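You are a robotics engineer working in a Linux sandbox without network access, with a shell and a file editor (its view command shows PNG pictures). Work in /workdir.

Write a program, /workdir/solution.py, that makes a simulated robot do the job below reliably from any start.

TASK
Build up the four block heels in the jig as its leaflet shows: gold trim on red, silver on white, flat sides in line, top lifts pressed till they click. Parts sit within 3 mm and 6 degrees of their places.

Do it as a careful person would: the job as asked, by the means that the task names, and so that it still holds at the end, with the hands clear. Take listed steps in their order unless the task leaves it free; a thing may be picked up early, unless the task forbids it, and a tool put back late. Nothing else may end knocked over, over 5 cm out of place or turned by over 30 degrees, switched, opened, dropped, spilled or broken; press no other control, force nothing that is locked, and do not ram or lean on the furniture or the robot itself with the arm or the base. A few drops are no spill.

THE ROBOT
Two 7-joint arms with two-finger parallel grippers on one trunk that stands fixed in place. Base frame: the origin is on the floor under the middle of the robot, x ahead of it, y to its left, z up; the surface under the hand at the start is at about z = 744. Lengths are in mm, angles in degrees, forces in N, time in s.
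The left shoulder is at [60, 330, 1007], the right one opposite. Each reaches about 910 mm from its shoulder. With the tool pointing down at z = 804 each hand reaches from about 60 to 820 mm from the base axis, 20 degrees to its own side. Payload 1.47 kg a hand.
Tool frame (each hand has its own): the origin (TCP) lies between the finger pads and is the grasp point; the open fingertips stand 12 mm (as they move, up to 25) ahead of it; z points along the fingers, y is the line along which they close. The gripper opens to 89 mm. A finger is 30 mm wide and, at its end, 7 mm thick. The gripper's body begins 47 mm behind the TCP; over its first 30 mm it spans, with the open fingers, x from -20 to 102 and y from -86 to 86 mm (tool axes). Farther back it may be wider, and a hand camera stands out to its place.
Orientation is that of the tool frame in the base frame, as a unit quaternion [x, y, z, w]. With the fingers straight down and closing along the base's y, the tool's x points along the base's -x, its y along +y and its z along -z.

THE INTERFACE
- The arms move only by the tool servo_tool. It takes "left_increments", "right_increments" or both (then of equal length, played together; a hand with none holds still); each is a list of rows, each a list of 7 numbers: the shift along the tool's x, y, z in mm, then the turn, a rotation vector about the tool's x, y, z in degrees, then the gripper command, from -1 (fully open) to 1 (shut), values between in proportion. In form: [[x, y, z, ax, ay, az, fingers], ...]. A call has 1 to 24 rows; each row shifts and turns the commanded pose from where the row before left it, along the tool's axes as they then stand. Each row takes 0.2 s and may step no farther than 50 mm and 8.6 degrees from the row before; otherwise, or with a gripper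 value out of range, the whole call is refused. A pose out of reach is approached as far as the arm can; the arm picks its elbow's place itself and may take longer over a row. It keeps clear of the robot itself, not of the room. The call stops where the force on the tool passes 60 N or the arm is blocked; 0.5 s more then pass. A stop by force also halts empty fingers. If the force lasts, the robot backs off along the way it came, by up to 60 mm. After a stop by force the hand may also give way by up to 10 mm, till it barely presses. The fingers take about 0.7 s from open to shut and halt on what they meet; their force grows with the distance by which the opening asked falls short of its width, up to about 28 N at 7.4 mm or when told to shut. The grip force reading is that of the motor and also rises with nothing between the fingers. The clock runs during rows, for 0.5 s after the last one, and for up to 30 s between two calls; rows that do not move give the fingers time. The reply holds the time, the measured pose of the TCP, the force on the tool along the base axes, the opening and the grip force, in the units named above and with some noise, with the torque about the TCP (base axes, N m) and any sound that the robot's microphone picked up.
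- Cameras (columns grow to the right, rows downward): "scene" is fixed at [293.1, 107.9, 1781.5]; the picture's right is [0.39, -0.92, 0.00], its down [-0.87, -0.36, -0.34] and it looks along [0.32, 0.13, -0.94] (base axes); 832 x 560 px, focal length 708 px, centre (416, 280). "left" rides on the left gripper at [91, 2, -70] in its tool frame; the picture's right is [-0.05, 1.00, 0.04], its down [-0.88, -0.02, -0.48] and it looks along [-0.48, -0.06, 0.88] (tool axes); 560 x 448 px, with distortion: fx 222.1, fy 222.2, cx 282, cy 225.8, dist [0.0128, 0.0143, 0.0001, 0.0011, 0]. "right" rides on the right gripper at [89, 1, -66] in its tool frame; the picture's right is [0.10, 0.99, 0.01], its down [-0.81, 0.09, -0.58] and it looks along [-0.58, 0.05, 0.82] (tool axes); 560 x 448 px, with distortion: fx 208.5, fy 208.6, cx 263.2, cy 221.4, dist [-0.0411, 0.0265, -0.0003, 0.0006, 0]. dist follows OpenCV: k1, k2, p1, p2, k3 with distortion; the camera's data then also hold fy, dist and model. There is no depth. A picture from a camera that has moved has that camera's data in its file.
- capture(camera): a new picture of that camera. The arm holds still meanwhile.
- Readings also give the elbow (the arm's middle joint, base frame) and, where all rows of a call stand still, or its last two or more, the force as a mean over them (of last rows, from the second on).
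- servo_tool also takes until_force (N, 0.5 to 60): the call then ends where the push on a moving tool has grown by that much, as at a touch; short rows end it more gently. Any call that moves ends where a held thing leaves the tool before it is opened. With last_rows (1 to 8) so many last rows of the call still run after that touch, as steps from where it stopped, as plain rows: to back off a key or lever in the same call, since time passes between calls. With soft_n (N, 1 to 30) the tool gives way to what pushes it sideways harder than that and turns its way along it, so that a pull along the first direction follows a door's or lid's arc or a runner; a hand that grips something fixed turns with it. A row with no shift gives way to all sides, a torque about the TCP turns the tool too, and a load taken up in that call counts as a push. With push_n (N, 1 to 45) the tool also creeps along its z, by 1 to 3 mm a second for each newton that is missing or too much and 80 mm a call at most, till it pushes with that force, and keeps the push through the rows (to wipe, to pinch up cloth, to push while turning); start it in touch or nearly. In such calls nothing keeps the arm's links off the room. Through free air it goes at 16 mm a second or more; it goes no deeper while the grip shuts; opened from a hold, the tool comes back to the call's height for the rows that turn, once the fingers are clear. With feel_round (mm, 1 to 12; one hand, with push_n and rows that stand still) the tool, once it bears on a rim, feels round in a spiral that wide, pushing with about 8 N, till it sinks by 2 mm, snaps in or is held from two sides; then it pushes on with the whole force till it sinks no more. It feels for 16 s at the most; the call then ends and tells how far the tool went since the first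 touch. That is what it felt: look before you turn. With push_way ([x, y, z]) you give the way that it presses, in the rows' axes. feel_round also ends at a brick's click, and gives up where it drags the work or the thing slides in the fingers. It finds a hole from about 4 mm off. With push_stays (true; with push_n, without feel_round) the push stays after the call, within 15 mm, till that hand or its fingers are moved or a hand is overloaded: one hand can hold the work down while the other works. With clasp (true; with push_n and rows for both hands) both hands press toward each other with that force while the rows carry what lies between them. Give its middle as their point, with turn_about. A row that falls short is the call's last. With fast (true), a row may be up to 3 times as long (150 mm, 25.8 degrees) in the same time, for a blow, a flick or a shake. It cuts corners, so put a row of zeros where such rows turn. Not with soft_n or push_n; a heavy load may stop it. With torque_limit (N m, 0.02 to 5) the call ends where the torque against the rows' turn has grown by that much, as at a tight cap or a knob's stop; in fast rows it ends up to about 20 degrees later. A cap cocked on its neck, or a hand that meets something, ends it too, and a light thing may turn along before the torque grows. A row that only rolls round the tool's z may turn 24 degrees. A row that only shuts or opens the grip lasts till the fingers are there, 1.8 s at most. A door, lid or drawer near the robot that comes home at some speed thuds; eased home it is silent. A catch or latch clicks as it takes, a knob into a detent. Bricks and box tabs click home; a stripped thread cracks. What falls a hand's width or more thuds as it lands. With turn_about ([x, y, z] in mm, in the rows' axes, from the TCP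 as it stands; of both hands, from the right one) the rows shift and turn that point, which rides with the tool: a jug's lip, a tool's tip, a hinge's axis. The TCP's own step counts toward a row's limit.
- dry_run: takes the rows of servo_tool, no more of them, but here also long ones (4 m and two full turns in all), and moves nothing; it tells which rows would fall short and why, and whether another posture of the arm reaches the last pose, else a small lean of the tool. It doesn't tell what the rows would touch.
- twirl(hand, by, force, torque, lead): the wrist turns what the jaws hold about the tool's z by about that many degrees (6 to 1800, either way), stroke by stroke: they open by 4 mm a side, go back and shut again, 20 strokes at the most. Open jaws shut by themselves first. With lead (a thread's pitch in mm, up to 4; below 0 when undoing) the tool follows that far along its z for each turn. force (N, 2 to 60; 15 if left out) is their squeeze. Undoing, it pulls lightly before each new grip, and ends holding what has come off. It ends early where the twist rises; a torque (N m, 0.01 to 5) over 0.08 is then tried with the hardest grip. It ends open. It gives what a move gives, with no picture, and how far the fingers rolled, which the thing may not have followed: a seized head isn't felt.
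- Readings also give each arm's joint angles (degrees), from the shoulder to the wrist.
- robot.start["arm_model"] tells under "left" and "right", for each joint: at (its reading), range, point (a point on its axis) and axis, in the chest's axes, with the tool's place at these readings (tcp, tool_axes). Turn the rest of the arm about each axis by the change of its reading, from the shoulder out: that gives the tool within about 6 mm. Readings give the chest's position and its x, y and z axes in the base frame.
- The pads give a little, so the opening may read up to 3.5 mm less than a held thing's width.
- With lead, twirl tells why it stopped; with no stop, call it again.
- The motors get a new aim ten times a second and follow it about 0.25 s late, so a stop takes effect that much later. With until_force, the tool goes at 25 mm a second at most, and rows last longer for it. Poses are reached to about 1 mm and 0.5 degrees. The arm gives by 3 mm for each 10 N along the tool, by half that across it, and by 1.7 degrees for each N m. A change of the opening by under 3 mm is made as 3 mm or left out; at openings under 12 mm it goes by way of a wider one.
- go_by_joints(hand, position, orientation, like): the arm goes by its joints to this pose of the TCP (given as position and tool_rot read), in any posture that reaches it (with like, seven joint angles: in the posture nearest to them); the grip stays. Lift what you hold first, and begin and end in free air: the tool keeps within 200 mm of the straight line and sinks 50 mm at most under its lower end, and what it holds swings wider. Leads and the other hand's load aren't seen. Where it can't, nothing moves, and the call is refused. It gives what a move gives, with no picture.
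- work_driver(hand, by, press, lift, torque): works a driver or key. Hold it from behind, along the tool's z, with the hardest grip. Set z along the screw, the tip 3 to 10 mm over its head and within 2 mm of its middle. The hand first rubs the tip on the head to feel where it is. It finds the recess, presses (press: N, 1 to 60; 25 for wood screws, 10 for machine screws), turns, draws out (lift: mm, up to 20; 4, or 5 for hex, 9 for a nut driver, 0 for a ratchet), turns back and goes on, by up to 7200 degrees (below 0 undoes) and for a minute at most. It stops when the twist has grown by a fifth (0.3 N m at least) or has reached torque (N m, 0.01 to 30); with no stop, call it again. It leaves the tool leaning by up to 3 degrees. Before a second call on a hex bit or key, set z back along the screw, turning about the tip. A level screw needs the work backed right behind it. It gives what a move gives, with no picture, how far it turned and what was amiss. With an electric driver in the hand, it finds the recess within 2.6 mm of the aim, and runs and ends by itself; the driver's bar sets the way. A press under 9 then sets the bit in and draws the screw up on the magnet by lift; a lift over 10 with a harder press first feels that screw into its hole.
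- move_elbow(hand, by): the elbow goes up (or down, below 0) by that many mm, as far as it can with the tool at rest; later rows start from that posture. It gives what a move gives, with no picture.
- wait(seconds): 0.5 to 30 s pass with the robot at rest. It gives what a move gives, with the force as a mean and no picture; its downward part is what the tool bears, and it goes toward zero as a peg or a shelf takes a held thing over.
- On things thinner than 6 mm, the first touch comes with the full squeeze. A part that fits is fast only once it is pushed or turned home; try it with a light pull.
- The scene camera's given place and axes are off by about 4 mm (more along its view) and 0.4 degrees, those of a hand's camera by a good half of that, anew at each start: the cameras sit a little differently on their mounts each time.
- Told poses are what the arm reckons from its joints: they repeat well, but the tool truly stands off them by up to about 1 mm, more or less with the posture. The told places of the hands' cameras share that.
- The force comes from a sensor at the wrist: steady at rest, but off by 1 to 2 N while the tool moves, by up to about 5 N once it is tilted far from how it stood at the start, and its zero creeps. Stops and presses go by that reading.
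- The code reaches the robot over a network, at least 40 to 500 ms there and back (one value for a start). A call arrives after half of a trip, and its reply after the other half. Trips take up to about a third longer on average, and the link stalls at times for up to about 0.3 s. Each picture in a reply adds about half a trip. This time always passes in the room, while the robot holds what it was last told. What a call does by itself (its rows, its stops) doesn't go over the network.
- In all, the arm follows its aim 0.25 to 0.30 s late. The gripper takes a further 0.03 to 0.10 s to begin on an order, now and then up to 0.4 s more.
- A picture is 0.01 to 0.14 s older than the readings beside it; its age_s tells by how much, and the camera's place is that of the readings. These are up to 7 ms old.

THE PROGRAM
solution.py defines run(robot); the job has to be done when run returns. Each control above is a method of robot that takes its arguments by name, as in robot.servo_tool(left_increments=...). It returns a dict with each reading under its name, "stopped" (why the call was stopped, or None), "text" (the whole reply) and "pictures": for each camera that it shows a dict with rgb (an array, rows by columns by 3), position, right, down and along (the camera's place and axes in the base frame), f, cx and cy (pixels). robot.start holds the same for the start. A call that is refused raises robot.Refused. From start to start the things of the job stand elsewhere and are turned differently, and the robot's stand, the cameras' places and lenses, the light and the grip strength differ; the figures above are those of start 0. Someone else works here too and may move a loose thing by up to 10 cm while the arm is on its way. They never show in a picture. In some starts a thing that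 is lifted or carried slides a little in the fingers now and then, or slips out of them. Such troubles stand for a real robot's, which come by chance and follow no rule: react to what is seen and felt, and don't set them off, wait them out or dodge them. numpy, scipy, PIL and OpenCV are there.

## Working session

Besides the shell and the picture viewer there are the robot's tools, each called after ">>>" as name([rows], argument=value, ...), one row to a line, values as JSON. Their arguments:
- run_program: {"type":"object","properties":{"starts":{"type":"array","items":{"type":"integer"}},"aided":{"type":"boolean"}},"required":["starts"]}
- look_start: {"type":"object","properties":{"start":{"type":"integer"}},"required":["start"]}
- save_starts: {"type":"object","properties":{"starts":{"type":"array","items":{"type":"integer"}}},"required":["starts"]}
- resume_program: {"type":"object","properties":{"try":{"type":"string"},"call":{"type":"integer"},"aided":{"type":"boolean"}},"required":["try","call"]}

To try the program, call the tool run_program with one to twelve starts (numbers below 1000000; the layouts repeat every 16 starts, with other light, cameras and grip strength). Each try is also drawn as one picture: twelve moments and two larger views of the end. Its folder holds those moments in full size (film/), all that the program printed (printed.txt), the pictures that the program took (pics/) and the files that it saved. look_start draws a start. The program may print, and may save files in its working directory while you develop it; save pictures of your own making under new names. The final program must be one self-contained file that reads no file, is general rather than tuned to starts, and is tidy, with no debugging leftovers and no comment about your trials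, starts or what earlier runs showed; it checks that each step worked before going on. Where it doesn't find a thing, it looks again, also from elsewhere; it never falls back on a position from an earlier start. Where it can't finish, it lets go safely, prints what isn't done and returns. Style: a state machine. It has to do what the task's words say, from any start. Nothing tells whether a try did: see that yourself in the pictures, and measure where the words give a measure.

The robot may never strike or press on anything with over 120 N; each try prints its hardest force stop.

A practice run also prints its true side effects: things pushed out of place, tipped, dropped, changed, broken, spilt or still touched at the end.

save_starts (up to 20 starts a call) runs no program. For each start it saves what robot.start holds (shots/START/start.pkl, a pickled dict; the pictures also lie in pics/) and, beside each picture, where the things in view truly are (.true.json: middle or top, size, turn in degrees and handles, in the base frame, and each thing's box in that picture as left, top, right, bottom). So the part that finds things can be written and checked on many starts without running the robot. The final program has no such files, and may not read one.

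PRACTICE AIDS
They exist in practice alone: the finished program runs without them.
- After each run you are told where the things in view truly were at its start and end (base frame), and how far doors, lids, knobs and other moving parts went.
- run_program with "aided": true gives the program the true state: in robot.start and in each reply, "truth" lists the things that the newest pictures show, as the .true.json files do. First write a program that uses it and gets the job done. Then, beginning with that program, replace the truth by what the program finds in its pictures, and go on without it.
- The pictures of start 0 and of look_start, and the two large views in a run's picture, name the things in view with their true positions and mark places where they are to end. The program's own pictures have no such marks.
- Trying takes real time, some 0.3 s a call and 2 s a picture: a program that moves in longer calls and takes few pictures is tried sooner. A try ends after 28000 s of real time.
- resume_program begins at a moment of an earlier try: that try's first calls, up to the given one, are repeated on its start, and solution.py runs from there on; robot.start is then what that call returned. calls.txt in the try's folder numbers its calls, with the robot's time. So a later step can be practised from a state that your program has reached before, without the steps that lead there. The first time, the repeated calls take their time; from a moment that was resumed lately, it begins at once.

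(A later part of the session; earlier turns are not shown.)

>>> run_program(starts=[0], aided=true)

```text
start 0: the program ran to its end; ended at 317 s after 224 calls; force stops 0; side effects: none; picture: runs/007_start0/film.png
truly, at the start (base frame, mm): keeper bar middle [670.0, 244.0, 751.0], turned 92.0 degrees; red block heel middle [482.0, 646.0, 766.0], turned -3.0 degrees; steel heel tube middle [717.0, 430.0, 766.0], turned 80.0 degrees; gold trim plate middle [592.0, 78.0, 748.0], turned -15.0 degrees; red block heel middle [411.0, 283.0, 766.0], turned -102.0 degrees; steel heel tube middle [720.0, 399.0, 766.0], turned 63.0 degrees; gold trim plate middle [621.0, 546.0, 748.0], turned -161.0 degrees; white block heel middle [747.0, -124.0, 766.0], turned 95.0 degrees; steel heel tube middle [723.0, 368.0, 766.0], turned 82.0 degrees; silver trim plate middle [715.0, 563.0, 748.0], turned -31.0 degrees; white block heel middle [761.0, -49.0, 766.0], turned 6.0 degrees; steel heel tube middle [725.0, 337.0, 766.0], turned -107.0 degrees; silver trim plate middle [660.0, 7.0, 748.0], turned -119.0 degrees; top lift middle [766.0, 250.0, 760.0], turned -93.0 degrees; top lift middle [507.0, 243.0, 753.0], turned 8.0 degrees; top lift middle [394.0, 94.0, 753.0], turned -7.0 degrees
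truly, at the end (base frame, mm): keeper bar middle [670.0, 244.0, 751.0], turned 92.0 degrees; red block heel middle [482.0, 646.0, 766.0], turned -3.0 degrees; steel heel tube middle [717.0, 430.0, 766.0], turned 80.0 degrees; gold trim plate middle [592.0, 78.0, 748.0], turned -15.0 degrees; red block heel middle [411.0, 283.0, 766.0], turned -102.0 degrees; steel heel tube middle [720.0, 399.0, 766.0], turned 63.0 degrees; gold trim plate middle [621.0, 546.0, 748.0], turned -161.0 degrees; white block heel middle [747.0, -124.0, 766.0], turned 95.0 degrees; steel heel tube middle [723.0, 368.0, 766.0], turned 82.0 degrees; silver trim plate middle [715.0, 563.0, 748.0], turned -31.0 degrees; white block heel middle [761.0, -49.0, 766.0], turned 6.0 degrees; steel heel tube middle [725.0, 337.0, 766.0], turned -107.0 degrees; silver trim plate middle [660.0, 7.0, 748.0], turned -119.0 degrees; top lift middle [766.0, 250.0, 760.0], turned -93.0 degrees; top lift middle [507.0, 243.0, 753.0], turned 8.0 degrees; top lift middle [394.0, 94.0, 753.0], turned -7.0 degrees
ht [450 -60 780] err [0.8 0.2 0.8]  t 296.3 F [0.4, 0.1, 0.3] [34.7, 18.7, 0.0, 127.2, 0.0, 34.2, -0.3] []
STOP stopped in row 9 (right hand): the force on the tool changed by as much as was asked; the commanded pose now lies on the row's line, as far along as the tool got
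move right [450 -60 750] err [ 1.1  0.4 18.1]  t 298.7 F [0.1, -0.1, 0.5] [34.6, 20.4, 0.1, 127.3, 0.0, 32.4, -0.3] []
TOUCH 44.4 [451.1, -59.6, 768.1] [0.1, -0.1, 0.5]
move right [450 -60 785] err [-0.6 -0.4 -0.6]  t 299.6 F [0.6, -0.2, -0.2] [34.6, 17.9, 0.1, 127.5, -0.1, 34.6, -0.2] []
grip right -0.25 55.2 0.1 300.6 [449.4, -60.2, 784.5] [0.0, -0.1, 0.1]
move right [450 -60 780] err [-0.3  0.2  0.2]  t 301.5 F [0.3, 0.0, 0.2] [34.6, 18.5, 0.2, 127.5, -0.1, 34.1, -0.2] []
STOP stopped in row 9 (right hand): the force on the tool changed by as much as was asked; the commanded pose now lies on the row's line, as far along as the tool got
move right [450 -60 750] err [ 0.2  0.4 16.4]  t 304.0 F [0.1, -0.2, 0.6] [34.5, 20.6, 0.2, 127.4, -0.1, 32.1, -0.2] []
TOUCH 55.7 [450.2, -59.6, 766.4] [0.1, -0.2, 0.6]
move right [450 -60 785] err [-0.9 -0.1 -0.6]  t 304.9 F [-0.1, -0.2, -0.1] [34.4, 17.9, 0.3, 127.5, -0.2, 34.7, -0.1] []
grip right -0.5 66.5 0.1 306.0 [449.4, -59.9, 784.7] [0.3, -0.1, 0.0]
move right [450 -60 780] err [ 0.6 -0.8  0.3]  t 307.0 F [0.3, -0.2, 0.1] [34.3, 18.6, 0.3, 127.4, -0.2, 34.1, -0.3] []
STOP stopped in row 11 (right hand): the force on the tool changed by as much as was asked; the commanded pose now lies on the row's line, as far along as the tool got
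move right [450 -60 750] err [-0.1  0.  14.1]  t 309.8 F [0.4, -0.1, 0.5] [34.3, 20.8, 0.4, 127.6, -0.3, 31.7, -0.1] []
TOUCH 66.5 [449.9, -60.0, 764.1] [0.4, -0.1, 0.5]
move right [450 -60 785] err [-0.4 -0.1 -0.4]  t 310.6 F [0.1, 0.0, 0.3] [34.2, 18.0, 0.5, 127.4, -0.3, 34.8, -0.1] []
grip right -1 88.8 0.1 311.7 [449.4, -59.9, 784.7] [0.2, 0.0, 0.3]
move right [450 -60 780] err [0.8 0.4 0.6]  t 312.6 F [0.4, -0.4, 0.1] [34.2, 18.7, 0.5, 127.2, -0.3, 34.2, -0.1] []
STOP stopped in row 15 (right hand): the force on the tool changed by as much as was asked; the commanded pose now lies on the row's line, as far along as the tool got
move right [450 -60 750] err [-0.2  0.3  6.6]  t 316.1 F [0.1, -0.3, 0.8] [34.1, 21.9, 0.6, 127.6, -0.4, 30.7, 0.0] []
TOUCH 88.8 [449.8, -59.7, 756.6] [0.1, -0.3, 0.8]
move right [450 -60 785] err [-1.2 -0.4  0. ]  t 317.0 F [0.2, 0.1, -0.1] [33.9, 17.8, 0.8, 127.6, -0.4, 34.7, 0.0] []
```

```bash
cd /workdir; grep -E "TOUCH|REFUSED|far" runs/007_start0/printed.txt | cut -c1-150; cat > ld.py <<'EOF'
import pickle,glob,numpy as np,cv2
def caps(run,tag='*'):
    return [pickle.load(open(f,'rb')) for f in sorted(glob.glob(f'runs/{run}*/cap*_{tag}.pkl'))]
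def pic(o): return list(o['pictures'].values())[0]
def grid(ims,cols,out):
    h=max(i.shape[0] for i in ims);w=max(i.shape[1] for i in ims)
    M=np.zeros((h*((len(ims)+cols-1)//cols),w*cols,3),np.uint8)
    for k,i in enumerate(ims):
        if i.ndim==2: i=np.dstack([i]*3)
        M[k//cols*h:k//cols*h+i.shape[0],k%cols*w:k%cols*w+i.shape[1]]=i
    cv2.imwrite(out,M[...,::-1])
EOF
python3 - <<'EOF'
from ld import *
ims=[]
for t in ('gold','silver','lift','lift2','racklift','red','white','tube'):
    for o in caps('007',t):
        p=pic(o); r=64 if t in('red','white','tube') else 40; x,y=int(p['cx']),int(p['cy'])
        ims.append(cv2.resize(p['rgb'][y-r:y+r,x-r:x+r],(256,256),interpolation=cv2.INTER_CUBIC))
grid(ims,6,'v/a.png')
grid([pic(o)['rgb'] for o in caps('007','hand')],3,'v/b.png')
EOF
```

```text
far racklift -6.591703688164671
far red 5.893093828061751
far white 0.9749437911987116
STOP stopped in row 8 (right hand): the force on the tool changed by as much as was asked; the commanded pose now lies on the row's line, as far along
TOUCH 0.0 [450.4, -59.7, 768.6] [0.2, 0.1, 0.3]
stopped in row 8 (right hand): the force on the tool changed by as much as was asked; the commanded pose now lies on the row's line, as far along as t
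STOP stopped in row 8 (right hand): the force on the tool changed by as much as was asked; the commanded pose now lies on the row's line, as far along
TOUCH 7.7 [449.9, -60.1, 769.5] [-0.1, -0.6, 1.7]
STOP stopped in row 8 (right hand): the force on the tool changed by as much as was asked; the commanded pose now lies on the row's line, as far along
TOUCH 17.3 [450.0, -59.9, 769.8] [0.2, 0.1, 0.1]
STOP stopped in row 7 (right hand): the force on the tool changed by as much as was asked; the commanded pose now lies on the row's line, as far along
TOUCH 33.6 [450.0, -60.2, 769.1] [0.3, -0.2, 0.3]
STOP stopped in row 9 (right hand): the force on the tool changed by as much as was asked; the commanded pose now lies on the row's line, as far along
TOUCH 44.4 [451.1, -59.6, 768.1] [0.1, -0.1, 0.5]
STOP stopped in row 9 (right hand): the force on the tool changed by as much as was asked; the commanded pose now lies on the row's line, as far along
TOUCH 55.7 [450.2, -59.6, 766.4] [0.1, -0.2, 0.6]
STOP stopped in row 11 (right hand): the force on the tool changed by as much as was asked; the commanded pose now lies on the row's line, as far alon
TOUCH 66.5 [449.9, -60.0, 764.1] [0.4, -0.1, 0.5]
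STOP stopped in row 15 (right hand): the force on the tool changed by as much as was asked; the commanded pose now lies on the row's line, as far alon
TOUCH 88.8 [449.8, -59.7, 756.6] [0.1, -0.3, 0.8]
```

View /workdir/v/a.png

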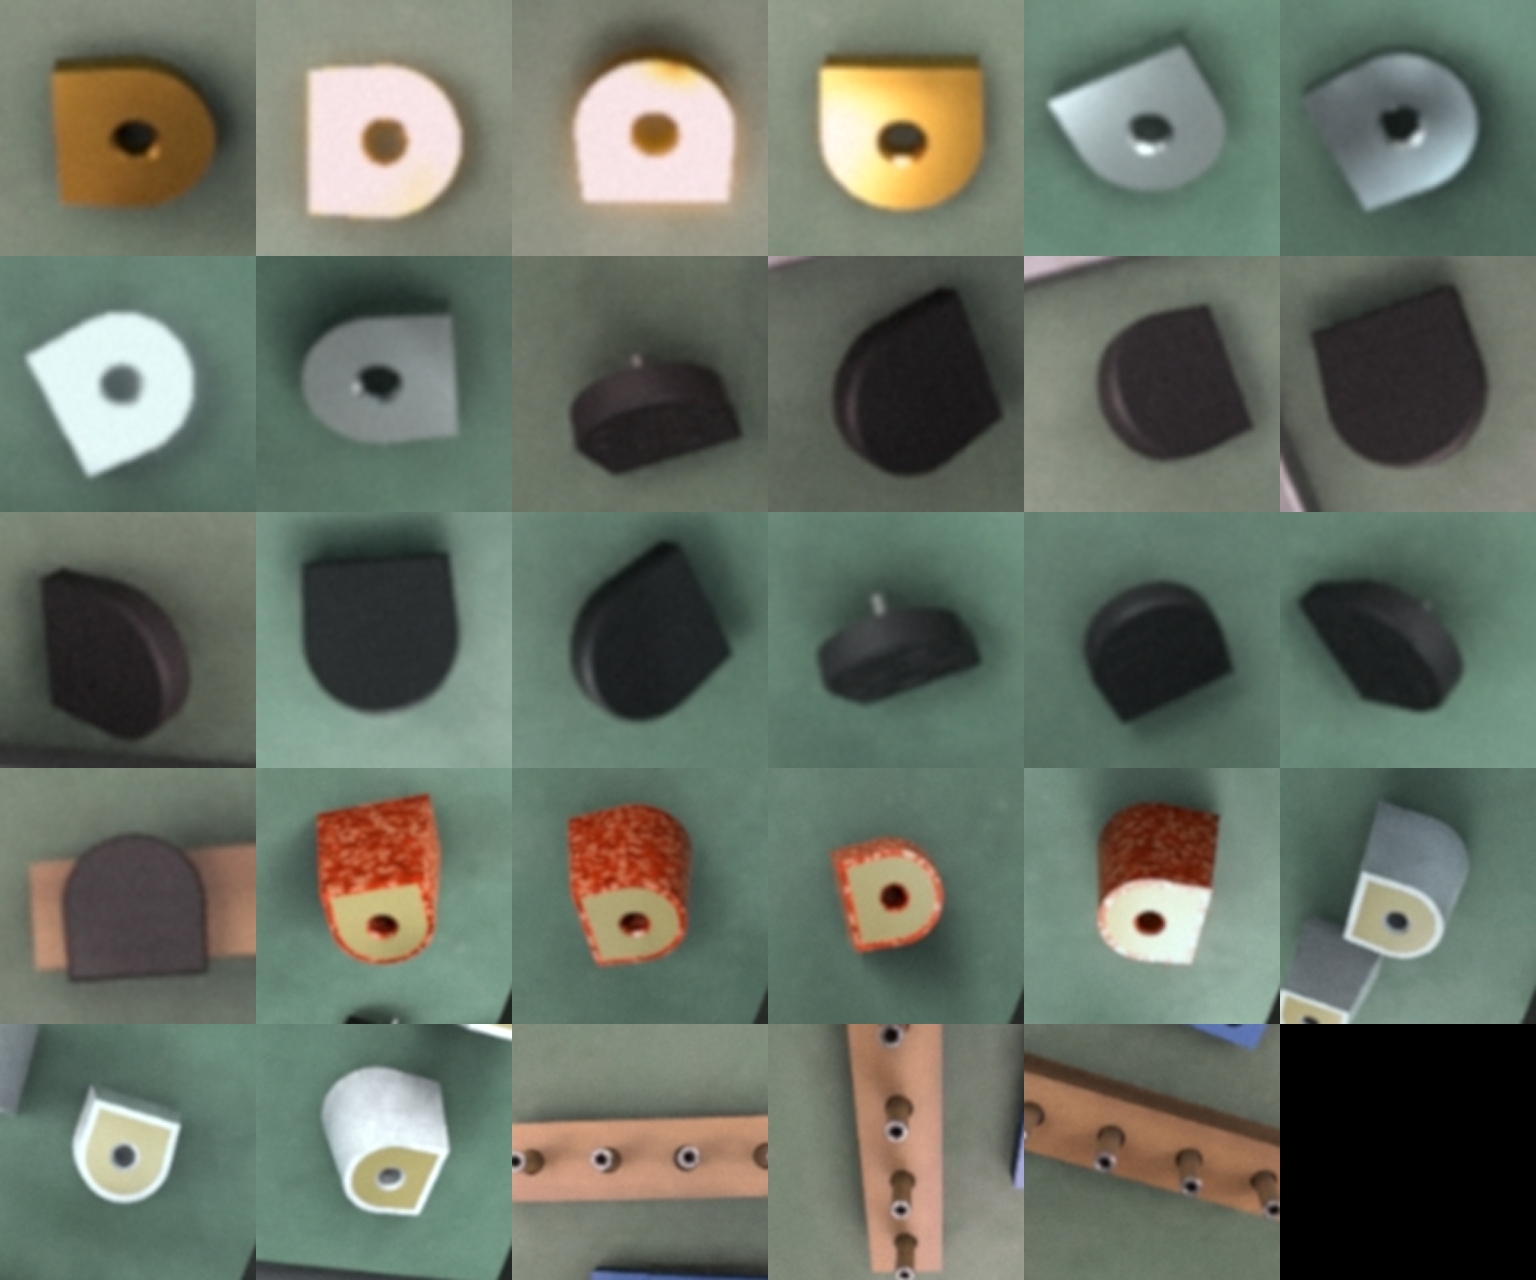

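View /workdir/v/b.png

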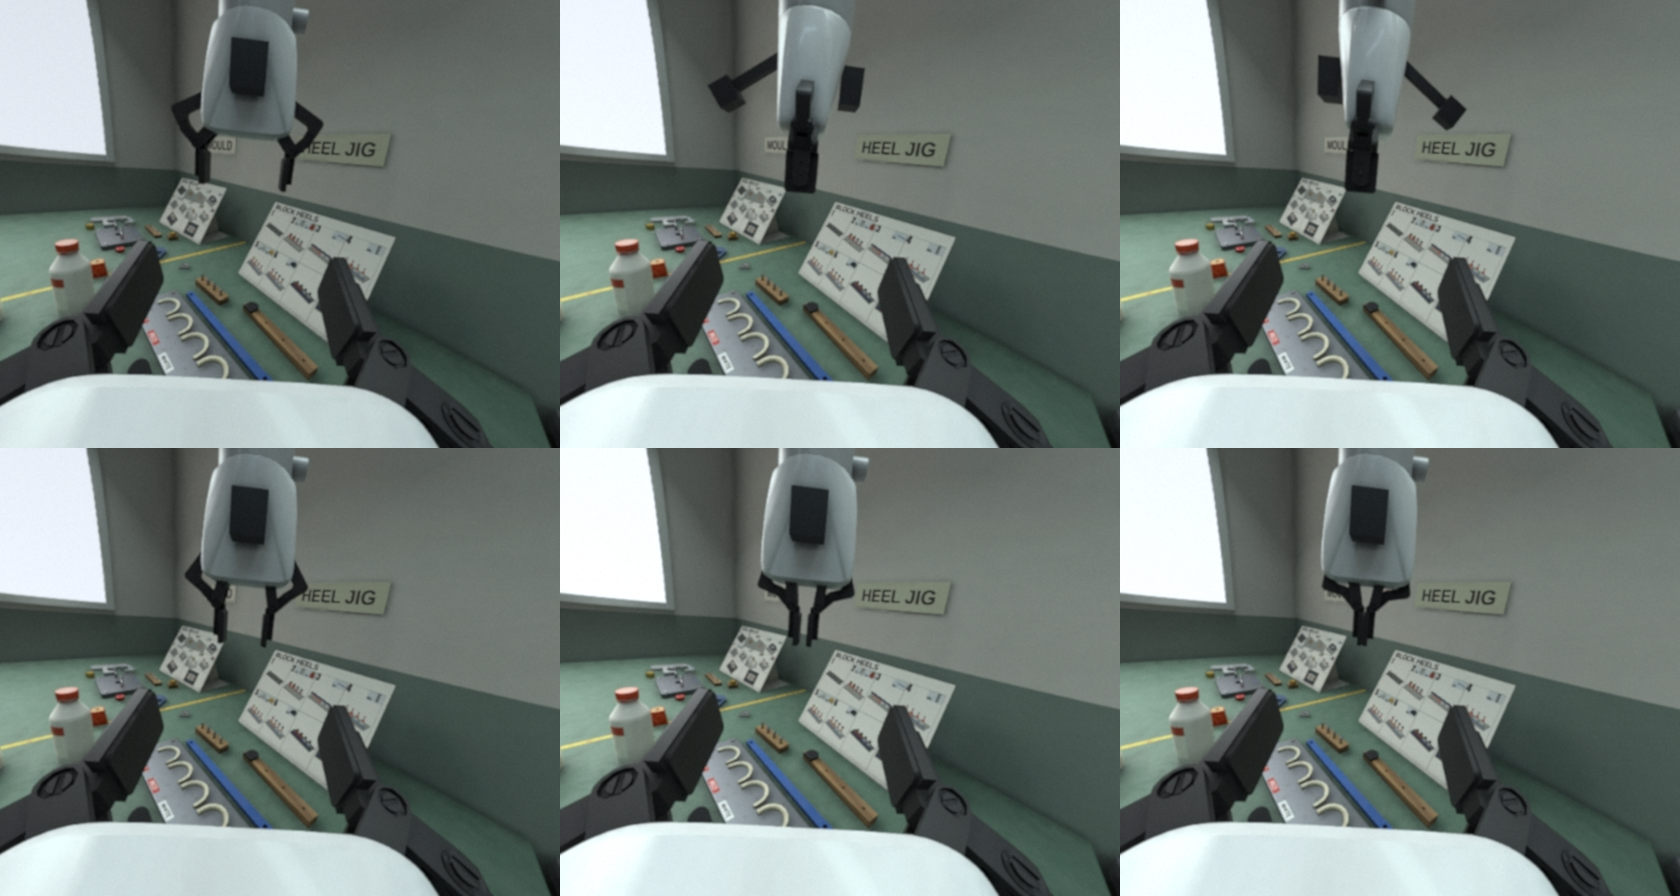

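```bash
cd /workdir
mkdir -p src; cat > src/00_head.py <<'EOF'
"""Build up four block heels in their jig, as its leaflet shows.

The order is: heels into the nests, keeper bar onto its pins, tubes into the
heels, trim plates over the tubes, top lifts pressed in till they click.
Lengths are in mm, angles in degrees, forces in N.  A pose is a 4 x 4 matrix.
"""
import itertools
import math

import cv2
import numpy as np
from scipy import ndimage
from scipy.spatial import ConvexHull
from scipy.spatial.transform import Rotation

X, Y, Z = np.eye(3)


# ------------------------------------------------------------------ poses

def unit(v):
    v = np.asarray(v, float)
    return v / np.maximum(np.linalg.norm(v, axis=-1, keepdims=True), 1e-9)


def norm(v):
    return float(np.linalg.norm(v))


def shift(x=0.0, y=0.0, z=0.0):
    pose = np.eye(4)
    pose[:3, 3] = x, y, z
    return pose


def turn(vector):
    """The pose that turns by a rotation vector."""
    pose = np.eye(4)
    pose[:3, :3] = cv2.Rodrigues(np.radians(np.asarray(vector, float)))[0]
    return pose


def turn_of(pose):
    return Rotation.from_matrix(pose[:3, :3]).as_rotvec(degrees=True)


def inverse(pose):
    result = np.eye(4)
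    result[:3, :3] = pose[:3, :3].T
    result[:3, 3] = -pose[:3, 3] @ pose[:3, :3]
    return result


def carry(pose, points):
    return np.asarray(points) @ pose[:3, :3].T + pose[:3, 3]


def place_of(pose):
    return pose[:3, 3]


def moved_to(pose, point):
    result = pose.copy()
    result[:3, 3] = point
    return result


def upright(point, yaw):
    return shift(*point) @ turn(Z * yaw)


def bearing(v):
    return math.degrees(math.atan2(v[1], v[0]))


def yaw_of(pose):
    return bearing(pose[:3, 0])


def angle_between(a, b):
    return math.degrees(math.acos(np.clip(unit(a) @ unit(b), -1, 1)))


def tilt_of(pose):
    return angle_between(pose[:3, 2], Z)


def wrap(angle):
    return (angle + 180) % 360 - 180


EOF
cat > src/10_view.py <<'EOF'
# --------------------------------------------------------------- pictures

def sample(image, pixels):
    """The image's values at an array of (column, row) places."""
    flat = np.asarray(pixels, np.float32).reshape(-1, 2)
    padded = np.zeros((-(-max(len(flat), 1) // 512) * 512, 2), np.float32)
    padded[:len(flat)] = flat
    values = cv2.remap(image, padded.reshape(-1, 512, 2), None, cv2.INTER_LINEAR,
                       borderMode=cv2.BORDER_REPLICATE)
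    values = values.reshape((len(padded),) + image.shape[2:])[:len(flat)]
    return values.reshape(np.shape(pixels)[:-1] + image.shape[2:])


class View:
    """A picture with its camera, corrected by that camera's mounting error."""

    def __init__(self, picture, mount_error):
        self.rgb = np.ascontiguousarray(picture["rgb"], np.float32)
        self.smooth = cv2.GaussianBlur(self.rgb, (0, 0), 0.6)
        self.told = shift(*picture["position"])
        axes = np.column_stack([picture[name] for name in ("right", "down", "along")])
        self.told[:3, :3] = Rotation.from_matrix(axes).as_matrix()
        self.mount_error = mount_error
        self.focal = np.array([picture["f"], picture.get("fy", picture["f"])])
        self.middle = np.array([picture["cx"], picture["cy"]])
        self.distortion = picture.get("dist", np.zeros(5))
        self.size = np.array(self.rgb.shape[1::-1])
        self.unhidden = np.ones(self.rgb.shape[:2], np.float32)

    @property
    def pose(self):
        return self.told @ shift(*self.mount_error[:3]) @ turn(self.mount_error[3:])

    @property
    def eye(self):
        return place_of(self.pose)

    def distort(self, flat):
        k1, k2, p1, p2, k3 = self.distortion
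        x, y = flat[..., 0], flat[..., 1]
        r2 = np.minimum(x * x + y * y, 5.0)
        radial = 1 + r2 * (k1 + r2 * (k2 + r2 * k3))
        return np.stack([x * radial + 2 * p1 * x * y + p2 * (r2 + 2 * x * x),
                         y * radial + 2 * p2 * x * y + p1 * (r2 + 2 * y * y)], -1)

    def project(self, points):
        local = carry(inverse(self.pose), points)
        flat = np.clip(local[..., :2] / np.maximum(local[..., 2:], 1e-3), -9, 9)
        return self.distort(flat) * self.focal + self.middle

    def ray(self, pixels):
        seen = (np.asarray(pixels, float) - self.middle) / self.focal
        flat = seen.copy()
        for _ in range(20):
            flat += 0.6 * (seen - self.distort(flat))
        local = np.concatenate([flat, np.ones_like(flat[..., :1])], -1)
        return unit(local) @ self.pose[:3, :3].T

    def on_level(self, pixels, z):
        ray = self.ray(pixels)
        return self.eye + ray * (z - self.eye[2]) / np.minimum(ray[..., 2:], -1e-3)

    def shows(self, pixels, border=2):
        inside = np.all((pixels > border) & (pixels < self.size - 1 - border), -1)
        return inside & (sample(self.unhidden, pixels) > 0.5)


EOF
cat > dv.py <<'EOF'
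import glob,pickle,sys,time
for _f in sorted(glob.glob('/workdir/src/*.py')): exec(compile(open(_f).read(),_f,'exec'))
from ld import *
np.set_printoptions(precision=2, suppress=True, linewidth=170)
def ortho(v,x0,x1,y0,y1,z,res):
    xs=np.arange(x1,x0,-res);ys=np.arange(y1,y0,-res)
    P=np.stack([*np.meshgrid(xs,ys,indexing='ij'),np.full((len(xs),len(ys)),z)],-1)
    px=v.project(P); return (sample(v.rgb,px)*v.shows(px)[...,None]).astype(np.uint8)
EOF
python3 - <<'EOF'
from dv import *
C=caps('007','jig'); V=[View(pic(o),np.zeros(6)) for o in C]
ims=[ortho(V[k],520,690,80,440,756,0.25) for k in (2,7)]
for im in ims:
    for x in range(520,690,10): cv2.line(im,(0,(690-x)*4),(12,(690-x)*4),(255,255,0)); cv2.putText(im,str(x),(14,(690-x)*4+4),0,.4,(255,255,0))
    for y in range(80,440,20): cv2.line(im,((440-y)*4,0),((440-y)*4,12),(255,255,0)); cv2.putText(im,str(y),((440-y)*4-10,24),0,.4,(255,255,0))
grid(ims,1,'v/a.png')
grid([cv2.resize(pic(C[k])['rgb'][120:320,100:460],None,fx=2.2,fy=2.2,interpolation=cv2.INTER_CUBIC) for k in (0,1,4,9)],2,'v/b.png')
print([v.eye for v in V])
EOF
```

```text
[array([597.7, 442. , 923.5]), array([681.9, 341.9, 922.9]), array([586.2, 338.3, 956.5]), array([581.4, 259.2, 923.5]), array([501.6, 326.3, 923.8]), array([626.8, 254.5, 923.5]), array([673.5, 132.7, 923.4]), array([581.9, 159.6, 957.1]), array([552.2,  87. , 923.4]), array([498.6, 176.5, 923.7]), array([ 614.8,  240.9, 1036.2])]
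```

View /workdir/v/a.png

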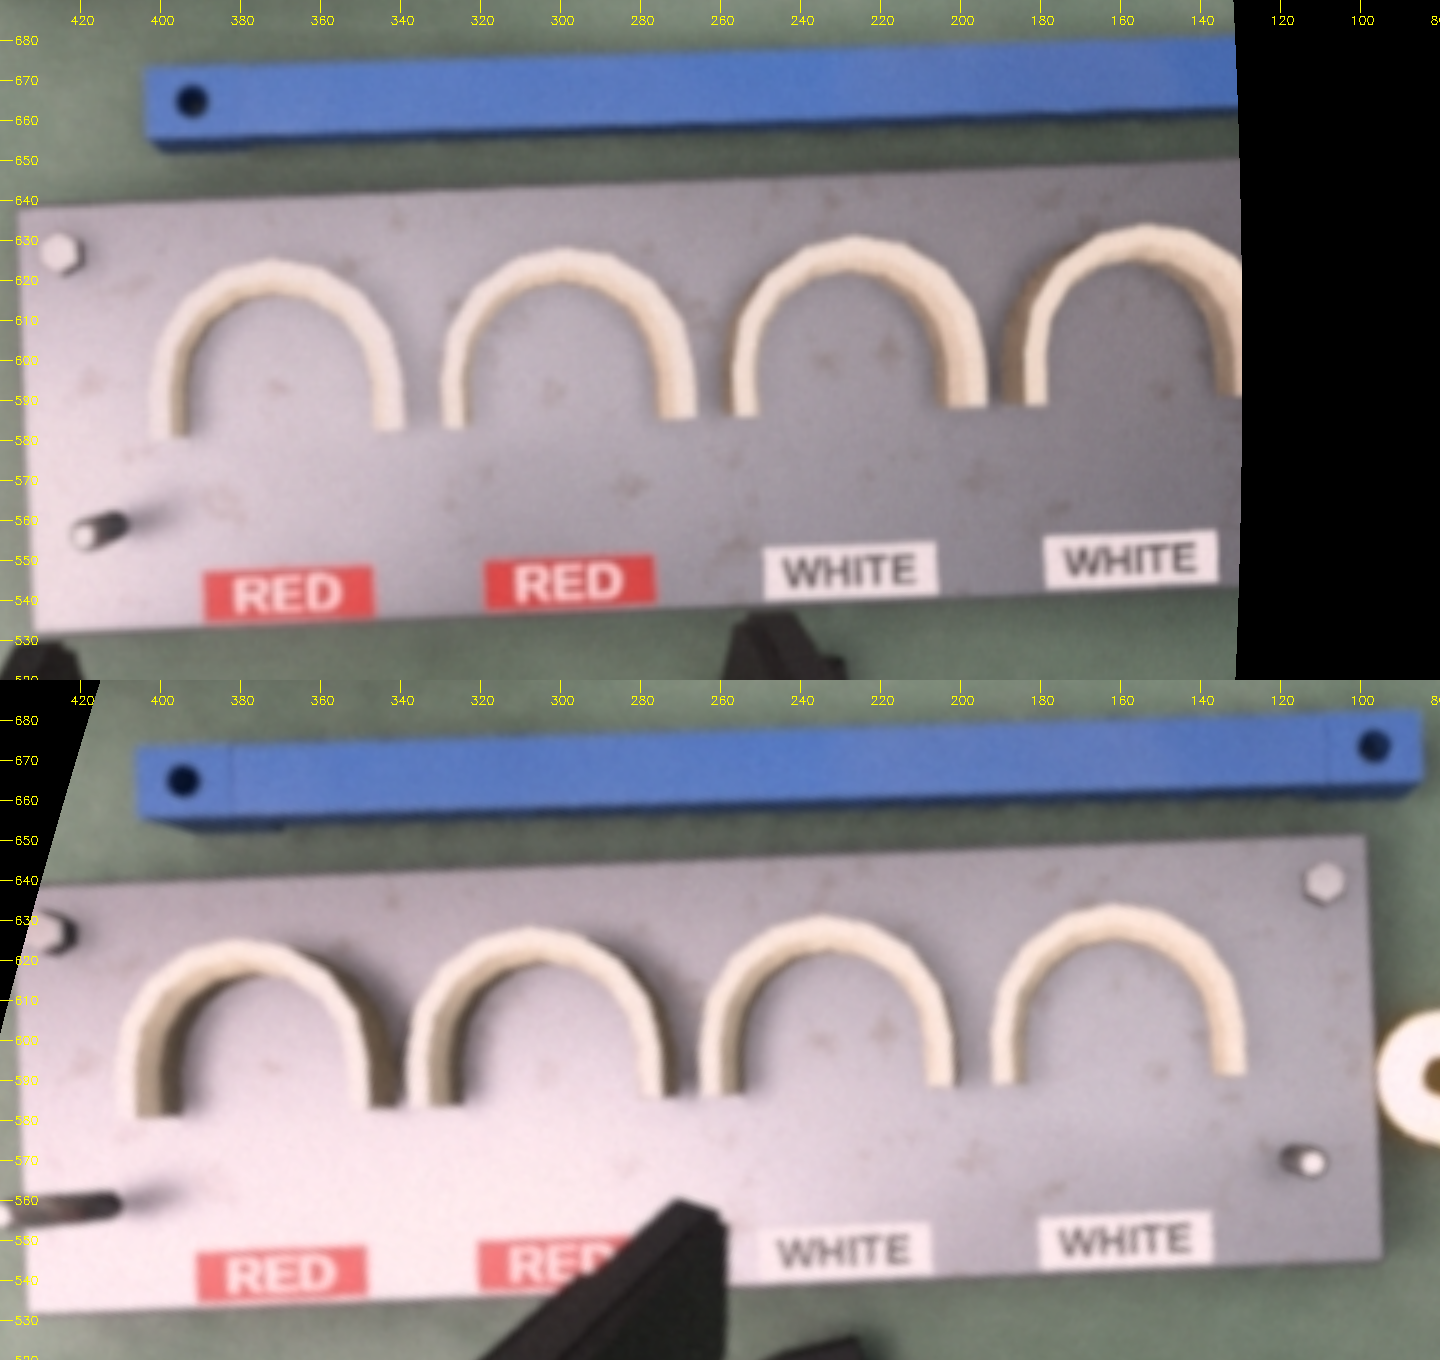

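View /workdir/v/b.png

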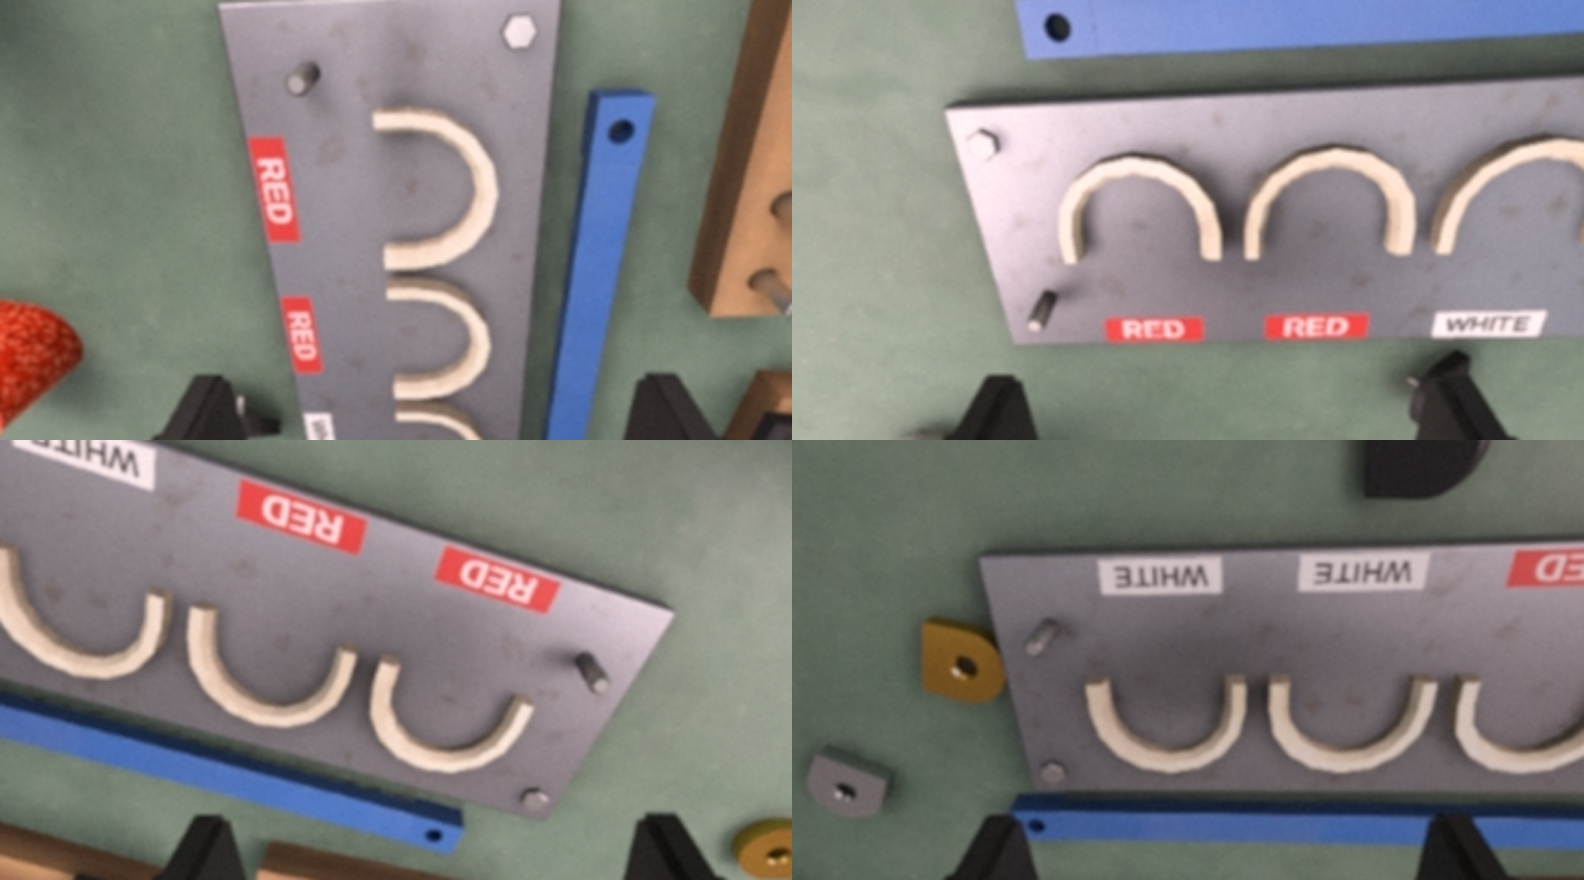

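```bash
cd /workdir; cat > src/20_shape.py <<'EOF'
# ----------------------------------------------------------------- shapes

def circle(radius, z, x=0.0, y=0.0, corners=20):
    angles = np.arange(corners) * 2 * math.pi / corners
    return np.column_stack([x + radius * np.cos(angles), y + radius * np.sin(angles),
                            np.full(corners, z)])


def rectangle(x0, x1, y0, y1, z):
    return np.array([[x0, y0, z], [x1, y0, z], [x1, y1, z], [x0, y1, z]], float)


def d_outline(flat, corner, middle, side, back, z, corners=17):
    """A heel's outline round its bore: flat side toward -x, round back toward +x."""
    angles = np.linspace(-math.pi / 2, math.pi / 2, corners)
    arc = np.column_stack([middle + (back - middle) * np.cos(angles), side * np.sin(angles),
                           np.full(corners, z)])
    return np.vstack([[-flat, -corner, z], arc, [-flat, corner, z]])


class Shape:
    """Convex bodies and surface marks, with points along all of their edges."""

    def __init__(self, scale=1.0, spacing=2.5):
        self.scale, self.spacing = scale, spacing
        self.bodies, self.planes = [], []
        self.edges = np.zeros((0, 5, 3))

    def add_edge(self, a, b, one, other, widths=(99.0, 99.0)):
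        """An edge between two faces, given by their normals and their widths."""
        count = max(1, round(norm(b - a) / self.spacing))
        rows = np.empty((count, 5, 3))
        rows[:, 0] = a + np.outer((np.arange(count) + 0.5) / count, b - a)
        sharp = one is other or one @ other < 0.7
        rows[:, 1:] = unit(b - a), one, other, (*widths, sharp)
        self.edges = np.concatenate([self.edges, rows])

    def add_body(self, low, high, edges=("low", "high", "side")):
        """The solid between two anticlockwise outlines."""
        low, high = low * self.scale, high * self.scale
        self.bodies.append(np.vstack([low, high]))
        planes = ConvexHull(self.bodies[-1]).equations
        self.planes.append(np.unique(planes.round(4), axis=0))
        sides = unit(np.cross(np.roll(low, -1, 0) - low, high - low))
        height, width = high[0, 2] - low[0, 2], np.ptp(high[:, :2], axis=0).min()
        for i, side in enumerate(sides):
            j = (i + 1) % len(sides)
            if "low" in edges:
                self.add_edge(low[i], low[j], -Z, side, (width, height))
            if "high" in edges:
                self.add_edge(high[i], high[j], Z, side, (width, height))
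            if "side" in edges:
                self.add_edge(low[i], high[i], sides[i - 1], side, (width, width))
        return self

    def add_mark(self, outline, normal=Z, closed=True):
        outline = outline * self.scale
        for a, b in zip(outline if closed else outline[:-1], np.roll(outline, -1, 0)):
            self.add_edge(a, b, normal, normal)
        return self

    @property
    def corners(self):
        return np.vstack(self.bodies)

    def hides(self, points, eye, margin=-0.15):
        """Which points (in the shape's frame) lie behind one of its bodies."""
        hidden = np.zeros(len(points), bool)
        for planes in self.planes:
            depth = points @ planes[:, :3].T + planes[:, 3] - margin
            slope = (eye - points) @ planes[:, :3].T
            cut = -depth / np.where(np.abs(slope) < 1e-9, 1e-9, slope)
            enter = np.where(slope < 0, cut, 0).max(1, initial=0)
            leave = np.where(slope >= 0, cut, 1).min(1, initial=1)
            hidden |= enter < leave
        return hidden

    def edges_seen(self, eye, focal):
        """The indices of the edge points that show as edges from the eye."""
        points, _, one, other, facts = self.edges.transpose(1, 0, 2)
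        sight = eye - points
        sight *= focal / (sight * sight).sum(1, keepdims=True)
        first = (one * sight).sum(1) * facts[:, 0]
        second = (other * sight).sum(1) * facts[:, 1]
        outline = (first > 0) != (second > 0)
        crease = (facts[:, 2] > 0) & (np.minimum(first, second) > 2.5)
        seen = np.flatnonzero(outline | crease)
        return seen[~self.hides(points[seen], eye)]


EOF
cat > src/30_fit.py <<'EOF'
# ---------------------------------------------- fitting shapes to pictures

def edge_pixels(view, shape, pose, screens=()):
    """A shape's visible edge points: their indices, pixels and normals in the picture."""
    eye = view.eye
    seen = shape.edges_seen(carry(inverse(pose), eye), view.focal[0])
    points = carry(pose, shape.edges[seen, 0])
    pixels = view.project(points)
    run = view.project(points + shape.edges[seen, 1] @ pose[:3, :3].T) - pixels
    keep = view.shows(pixels)
    keep &= np.linalg.norm(run, axis=1) > 0.3 * view.focal[0] / norm(place_of(pose) - eye)
    for other, other_pose in screens:
        back = inverse(other_pose)
        keep &= ~other.hides(carry(back, points), carry(back, eye), margin=0.8)
    return seen[keep], pixels[keep], unit(run[keep, ::-1] * [1, -1])


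def find_edges(view, pixels, normals, reach):
    """How far along its normal each point's edge lies, and how clear that edge is."""
    offsets = np.arange(-reach - 1.5, reach + 1.6, 0.5)
    line = pixels[:, None] + offsets[:, None] * normals[:, None]
    along = (normals[:, ::-1] * [1, -1])[:, None]
    profile = sum(sample(view.smooth, line + k * along) for k in (-1, 0, 1)) / 3
    slope = np.linalg.norm(profile[:, 2:] - profile[:, :-2], axis=2)
    before, here, after = slope[:, :-2], slope[:, 1:-1], slope[:, 2:]
    offsets = offsets[2:-2]
    merit = np.sqrt(here) * np.exp(-0.5 * (offsets / reach) ** 2)
    merit *= (here >= before) & (here > after)
    rows, best = np.arange(len(pixels)), merit.argmax(1)
    before, here, after = before[rows, best], here[rows, best], after[rows, best]
    fine = 0.25 * (after - before) / np.maximum(2 * here - before - after, 1e-6)
    clearness = np.clip((here - 3) / 9, 0, 1) * (merit[rows, best] > 0)
    return offsets[best] + np.clip(fine, -0.5, 0.5), clearness


def adjust(sightings, values, leeway, reaches=(5, 3, 2, 2), screens=()):
    """Adjust values till the shapes' edges lie on the pictures' edges.

    sightings(values) lists (view, shape, pose); leeway tells how far each value may be
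    off.  Returns the values, and for each sighting the share of its edges that matched.
    """
    first, leeway = np.array(values, float), np.asarray(leeway, float)
    values, shares = first.copy(), []
    for reach in reaches:
        matches = []
        for view, shape, pose in sightings(values):
            seen, pixels, normals = edge_pixels(view, shape, pose, screens)
            matches.append((seen, pixels, normals, *find_edges(view, pixels, normals, reach)))

        def travel(trial):
            return np.concatenate([
                ((view.project(carry(pose, shape.edges[seen, 0])) - pixels) * normals).sum(1)
                for (view, shape, pose), (seen, pixels, normals, _, _)
                in zip(sightings(trial), matches)])

        slopes = np.column_stack([travel(values + step) / 1e-5 for step in np.diag(leeway) * 1e-5])
        wanted = np.concatenate([match[3] for match in matches])
        clearness = np.concatenate([match[4] for match in matches])
        step = np.zeros(len(values))
        for width in np.geomspace(reach, 0.25 * reach, 5):
            weights = clearness / (1 + ((wanted - slopes @ step) / width) ** 2) ** 2
            step = np.linalg.solve((slopes.T * weights) @ slopes + np.eye(len(values)),
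                                   slopes.T @ (weights * wanted) - (values - first) / leeway)
        values += step * leeway
        matched = (np.abs(wanted - slopes @ step) < 1.0) * np.minimum(2 * clearness, 1)
        ends = np.cumsum([len(match[0]) for match in matches])[:-1]
        shares = [part.mean() if len(part) > 7 else np.nan for part in np.split(matched, ends)]
    sightings(values)
    return values, np.array(shares)


EOF
cat >> dv.py <<'EOF'
def overlay(view,items,centre=None,r=50,size=300,screens=()):
    if centre is None: c=view.middle
    else: c=view.project(np.array(centre,float))
    x0,y0=c[0]-r,c[1]-r; k=size/(2*r)
    im=cv2.warpAffine(view.rgb,np.array([[k,0,-k*x0],[0,k,-k*y0]]),(size,size),flags=cv2.INTER_CUBIC).clip(0,255).astype(np.uint8)
    for shape,pose in items:
        _,px,_=edge_pixels(view,shape,pose,screens)
        for p in px: cv2.circle(im,(int(round((p[0]-x0)*k)),int(round((p[1]-y0)*k))),1 if k>2.5 else 0,(0,255,255),-1)
    return im
EOF
cat > t.py <<'EOF'
from dv import *
from functools import lru_cache
err=np.zeros(6)
V=[View(pic(o),err) for o in caps('007','jig')]
for v in V: v.unhidden[283:]=0
J=dict(x0=-61,x1=46.5,hy=169,th=12,pitch=70.2,lx0=-60,lx1=-47.5,lw=21.3,px=-33,py=147,pr=3.5,ph=20,nh=8,ri=25,ro=31,ne=12,nb=25,pt=2.8)
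K=dict(hl=159.5,hw=8.7,h=12.8,hy=147,hr=4,be=136,bz=3)
@lru_cache(50)
def jig(x0,x1,hy,th,pitch,lx0,lx1,lw,px,py,pr,ph,nh,ri,ro,ne,nb,pt):
    S=Shape(1,5).add_body(rectangle(x0,x1,-hy,hy,-th),rectangle(x0,x1,-hy,hy,0))
    for k in (-1.5,-.5,.5,1.5):
        S.add_mark(rectangle(lx0,lx1,k*pitch-lw,k*pitch+lw,0),closed=False)
        i=d_outline(ne,ri,0,ri,nb,nh,9)+[0,k*pitch,0]; o=d_outline(ne,ro,0,ro,nb+ro-ri,nh,9)+[0,k*pitch,0]
        S.add_mark(np.vstack([i[:1],o,i[-1:]]),closed=False)
        S.add_mark(i,closed=False)
    S.spacing=2
    for y in (-py,py): S.add_body(circle(pr,0,px,y),circle(pr,ph-1.5,px,y),('low','side')); S.add_mark(circle(pt,ph,px,y,10))
    return S
@lru_cache(50)
def keeper(hl,hw,h,hy,hr,be,bz):
    S=Shape(1,4).add_body(rectangle(-hw,hw,-hl,hl,bz),rectangle(-hw,hw,-hl,hl,h),('high',))
    S.add_body(rectangle(-hw,hw,-be,be,bz),rectangle(-hw,hw,-be,be,h),('low',))
    S.add_body(rectangle(-hw,hw,be,hl,0),rectangle(-hw,hw,be,hl,h),('low',));S.add_body(rectangle(-hw,hw,-hl,-be,0),rectangle(-hw,hw,-hl,-be,h),('low',))
    for y in (-hy,hy): S.add_mark(circle(hr,h,0,y))
    return S
def sight(p):
    err[:]=p[:6]; a=upright(p[6:9],p[9]); b=upright(p[10:13],p[13])
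    j=jig(*p[14:14+len(J)]);k=keeper(*p[14+len(J):])
    return [(v,j,a) for v in V]+[(v,k,b) for v in V]
p=[0]*6+[598,264,756,2.1,670,244,744,1.7]+list(J.values())+list(K.values())
lee=[3]*3+[.4]*3+[9,9,9,2]*2
p,sh=adjust(sight,p,lee+[1e-3]*(len(J)+len(K)),(8,5,4))
p,sh=adjust(sight,p,lee+[2]*(len(J)+len(K)),(4,3,3,2,2,2,2))
print(p[:14],sh); print({k:round(float(x),2) for k,x in zip(J,p[14:])},{k:round(float(x),2) for k,x in zip(K,p[14+len(J):])})
S=sight(p)
grid([overlay(V[k],[S[0][1:],S[-1][1:]],None,100,700) for k in (0,9)],2,'v/a.png')
EOF
time python3 t.py
```

```text
Traceback (most recent call last):
  File "/workdir/t.py", line 32, in <module>
    p,sh=adjust(sight,p,lee+[1e-3]*(len(J)+len(K)),(8,5,4))
         ~~~~~~^^^^^^^^^^^^^^^^^^^^^^^^^^^^^^^^^^^^^^^^^^^^
  File "/workdir/src/30_fit.py", line 56, in adjust
    slopes = np.column_stack([travel(values + step) / 1e-5 for step in np.diag(leeway) * 1e-5])
                              ~~~~~~^^^^^^^^^^^^^^^
  File "/workdir/src/30_fit.py", line 52, in travel
    ((view.project(carry(pose, shape.edges[seen, 0])) - pixels) * normals).sum(1)
                               ~~~~~~~~~~~^^^^^^^^^
IndexError: index 1004 is out of bounds for axis 0 with size 1004

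real	0m0.404s
user	0m0.540s
sys	0m0.051s
```

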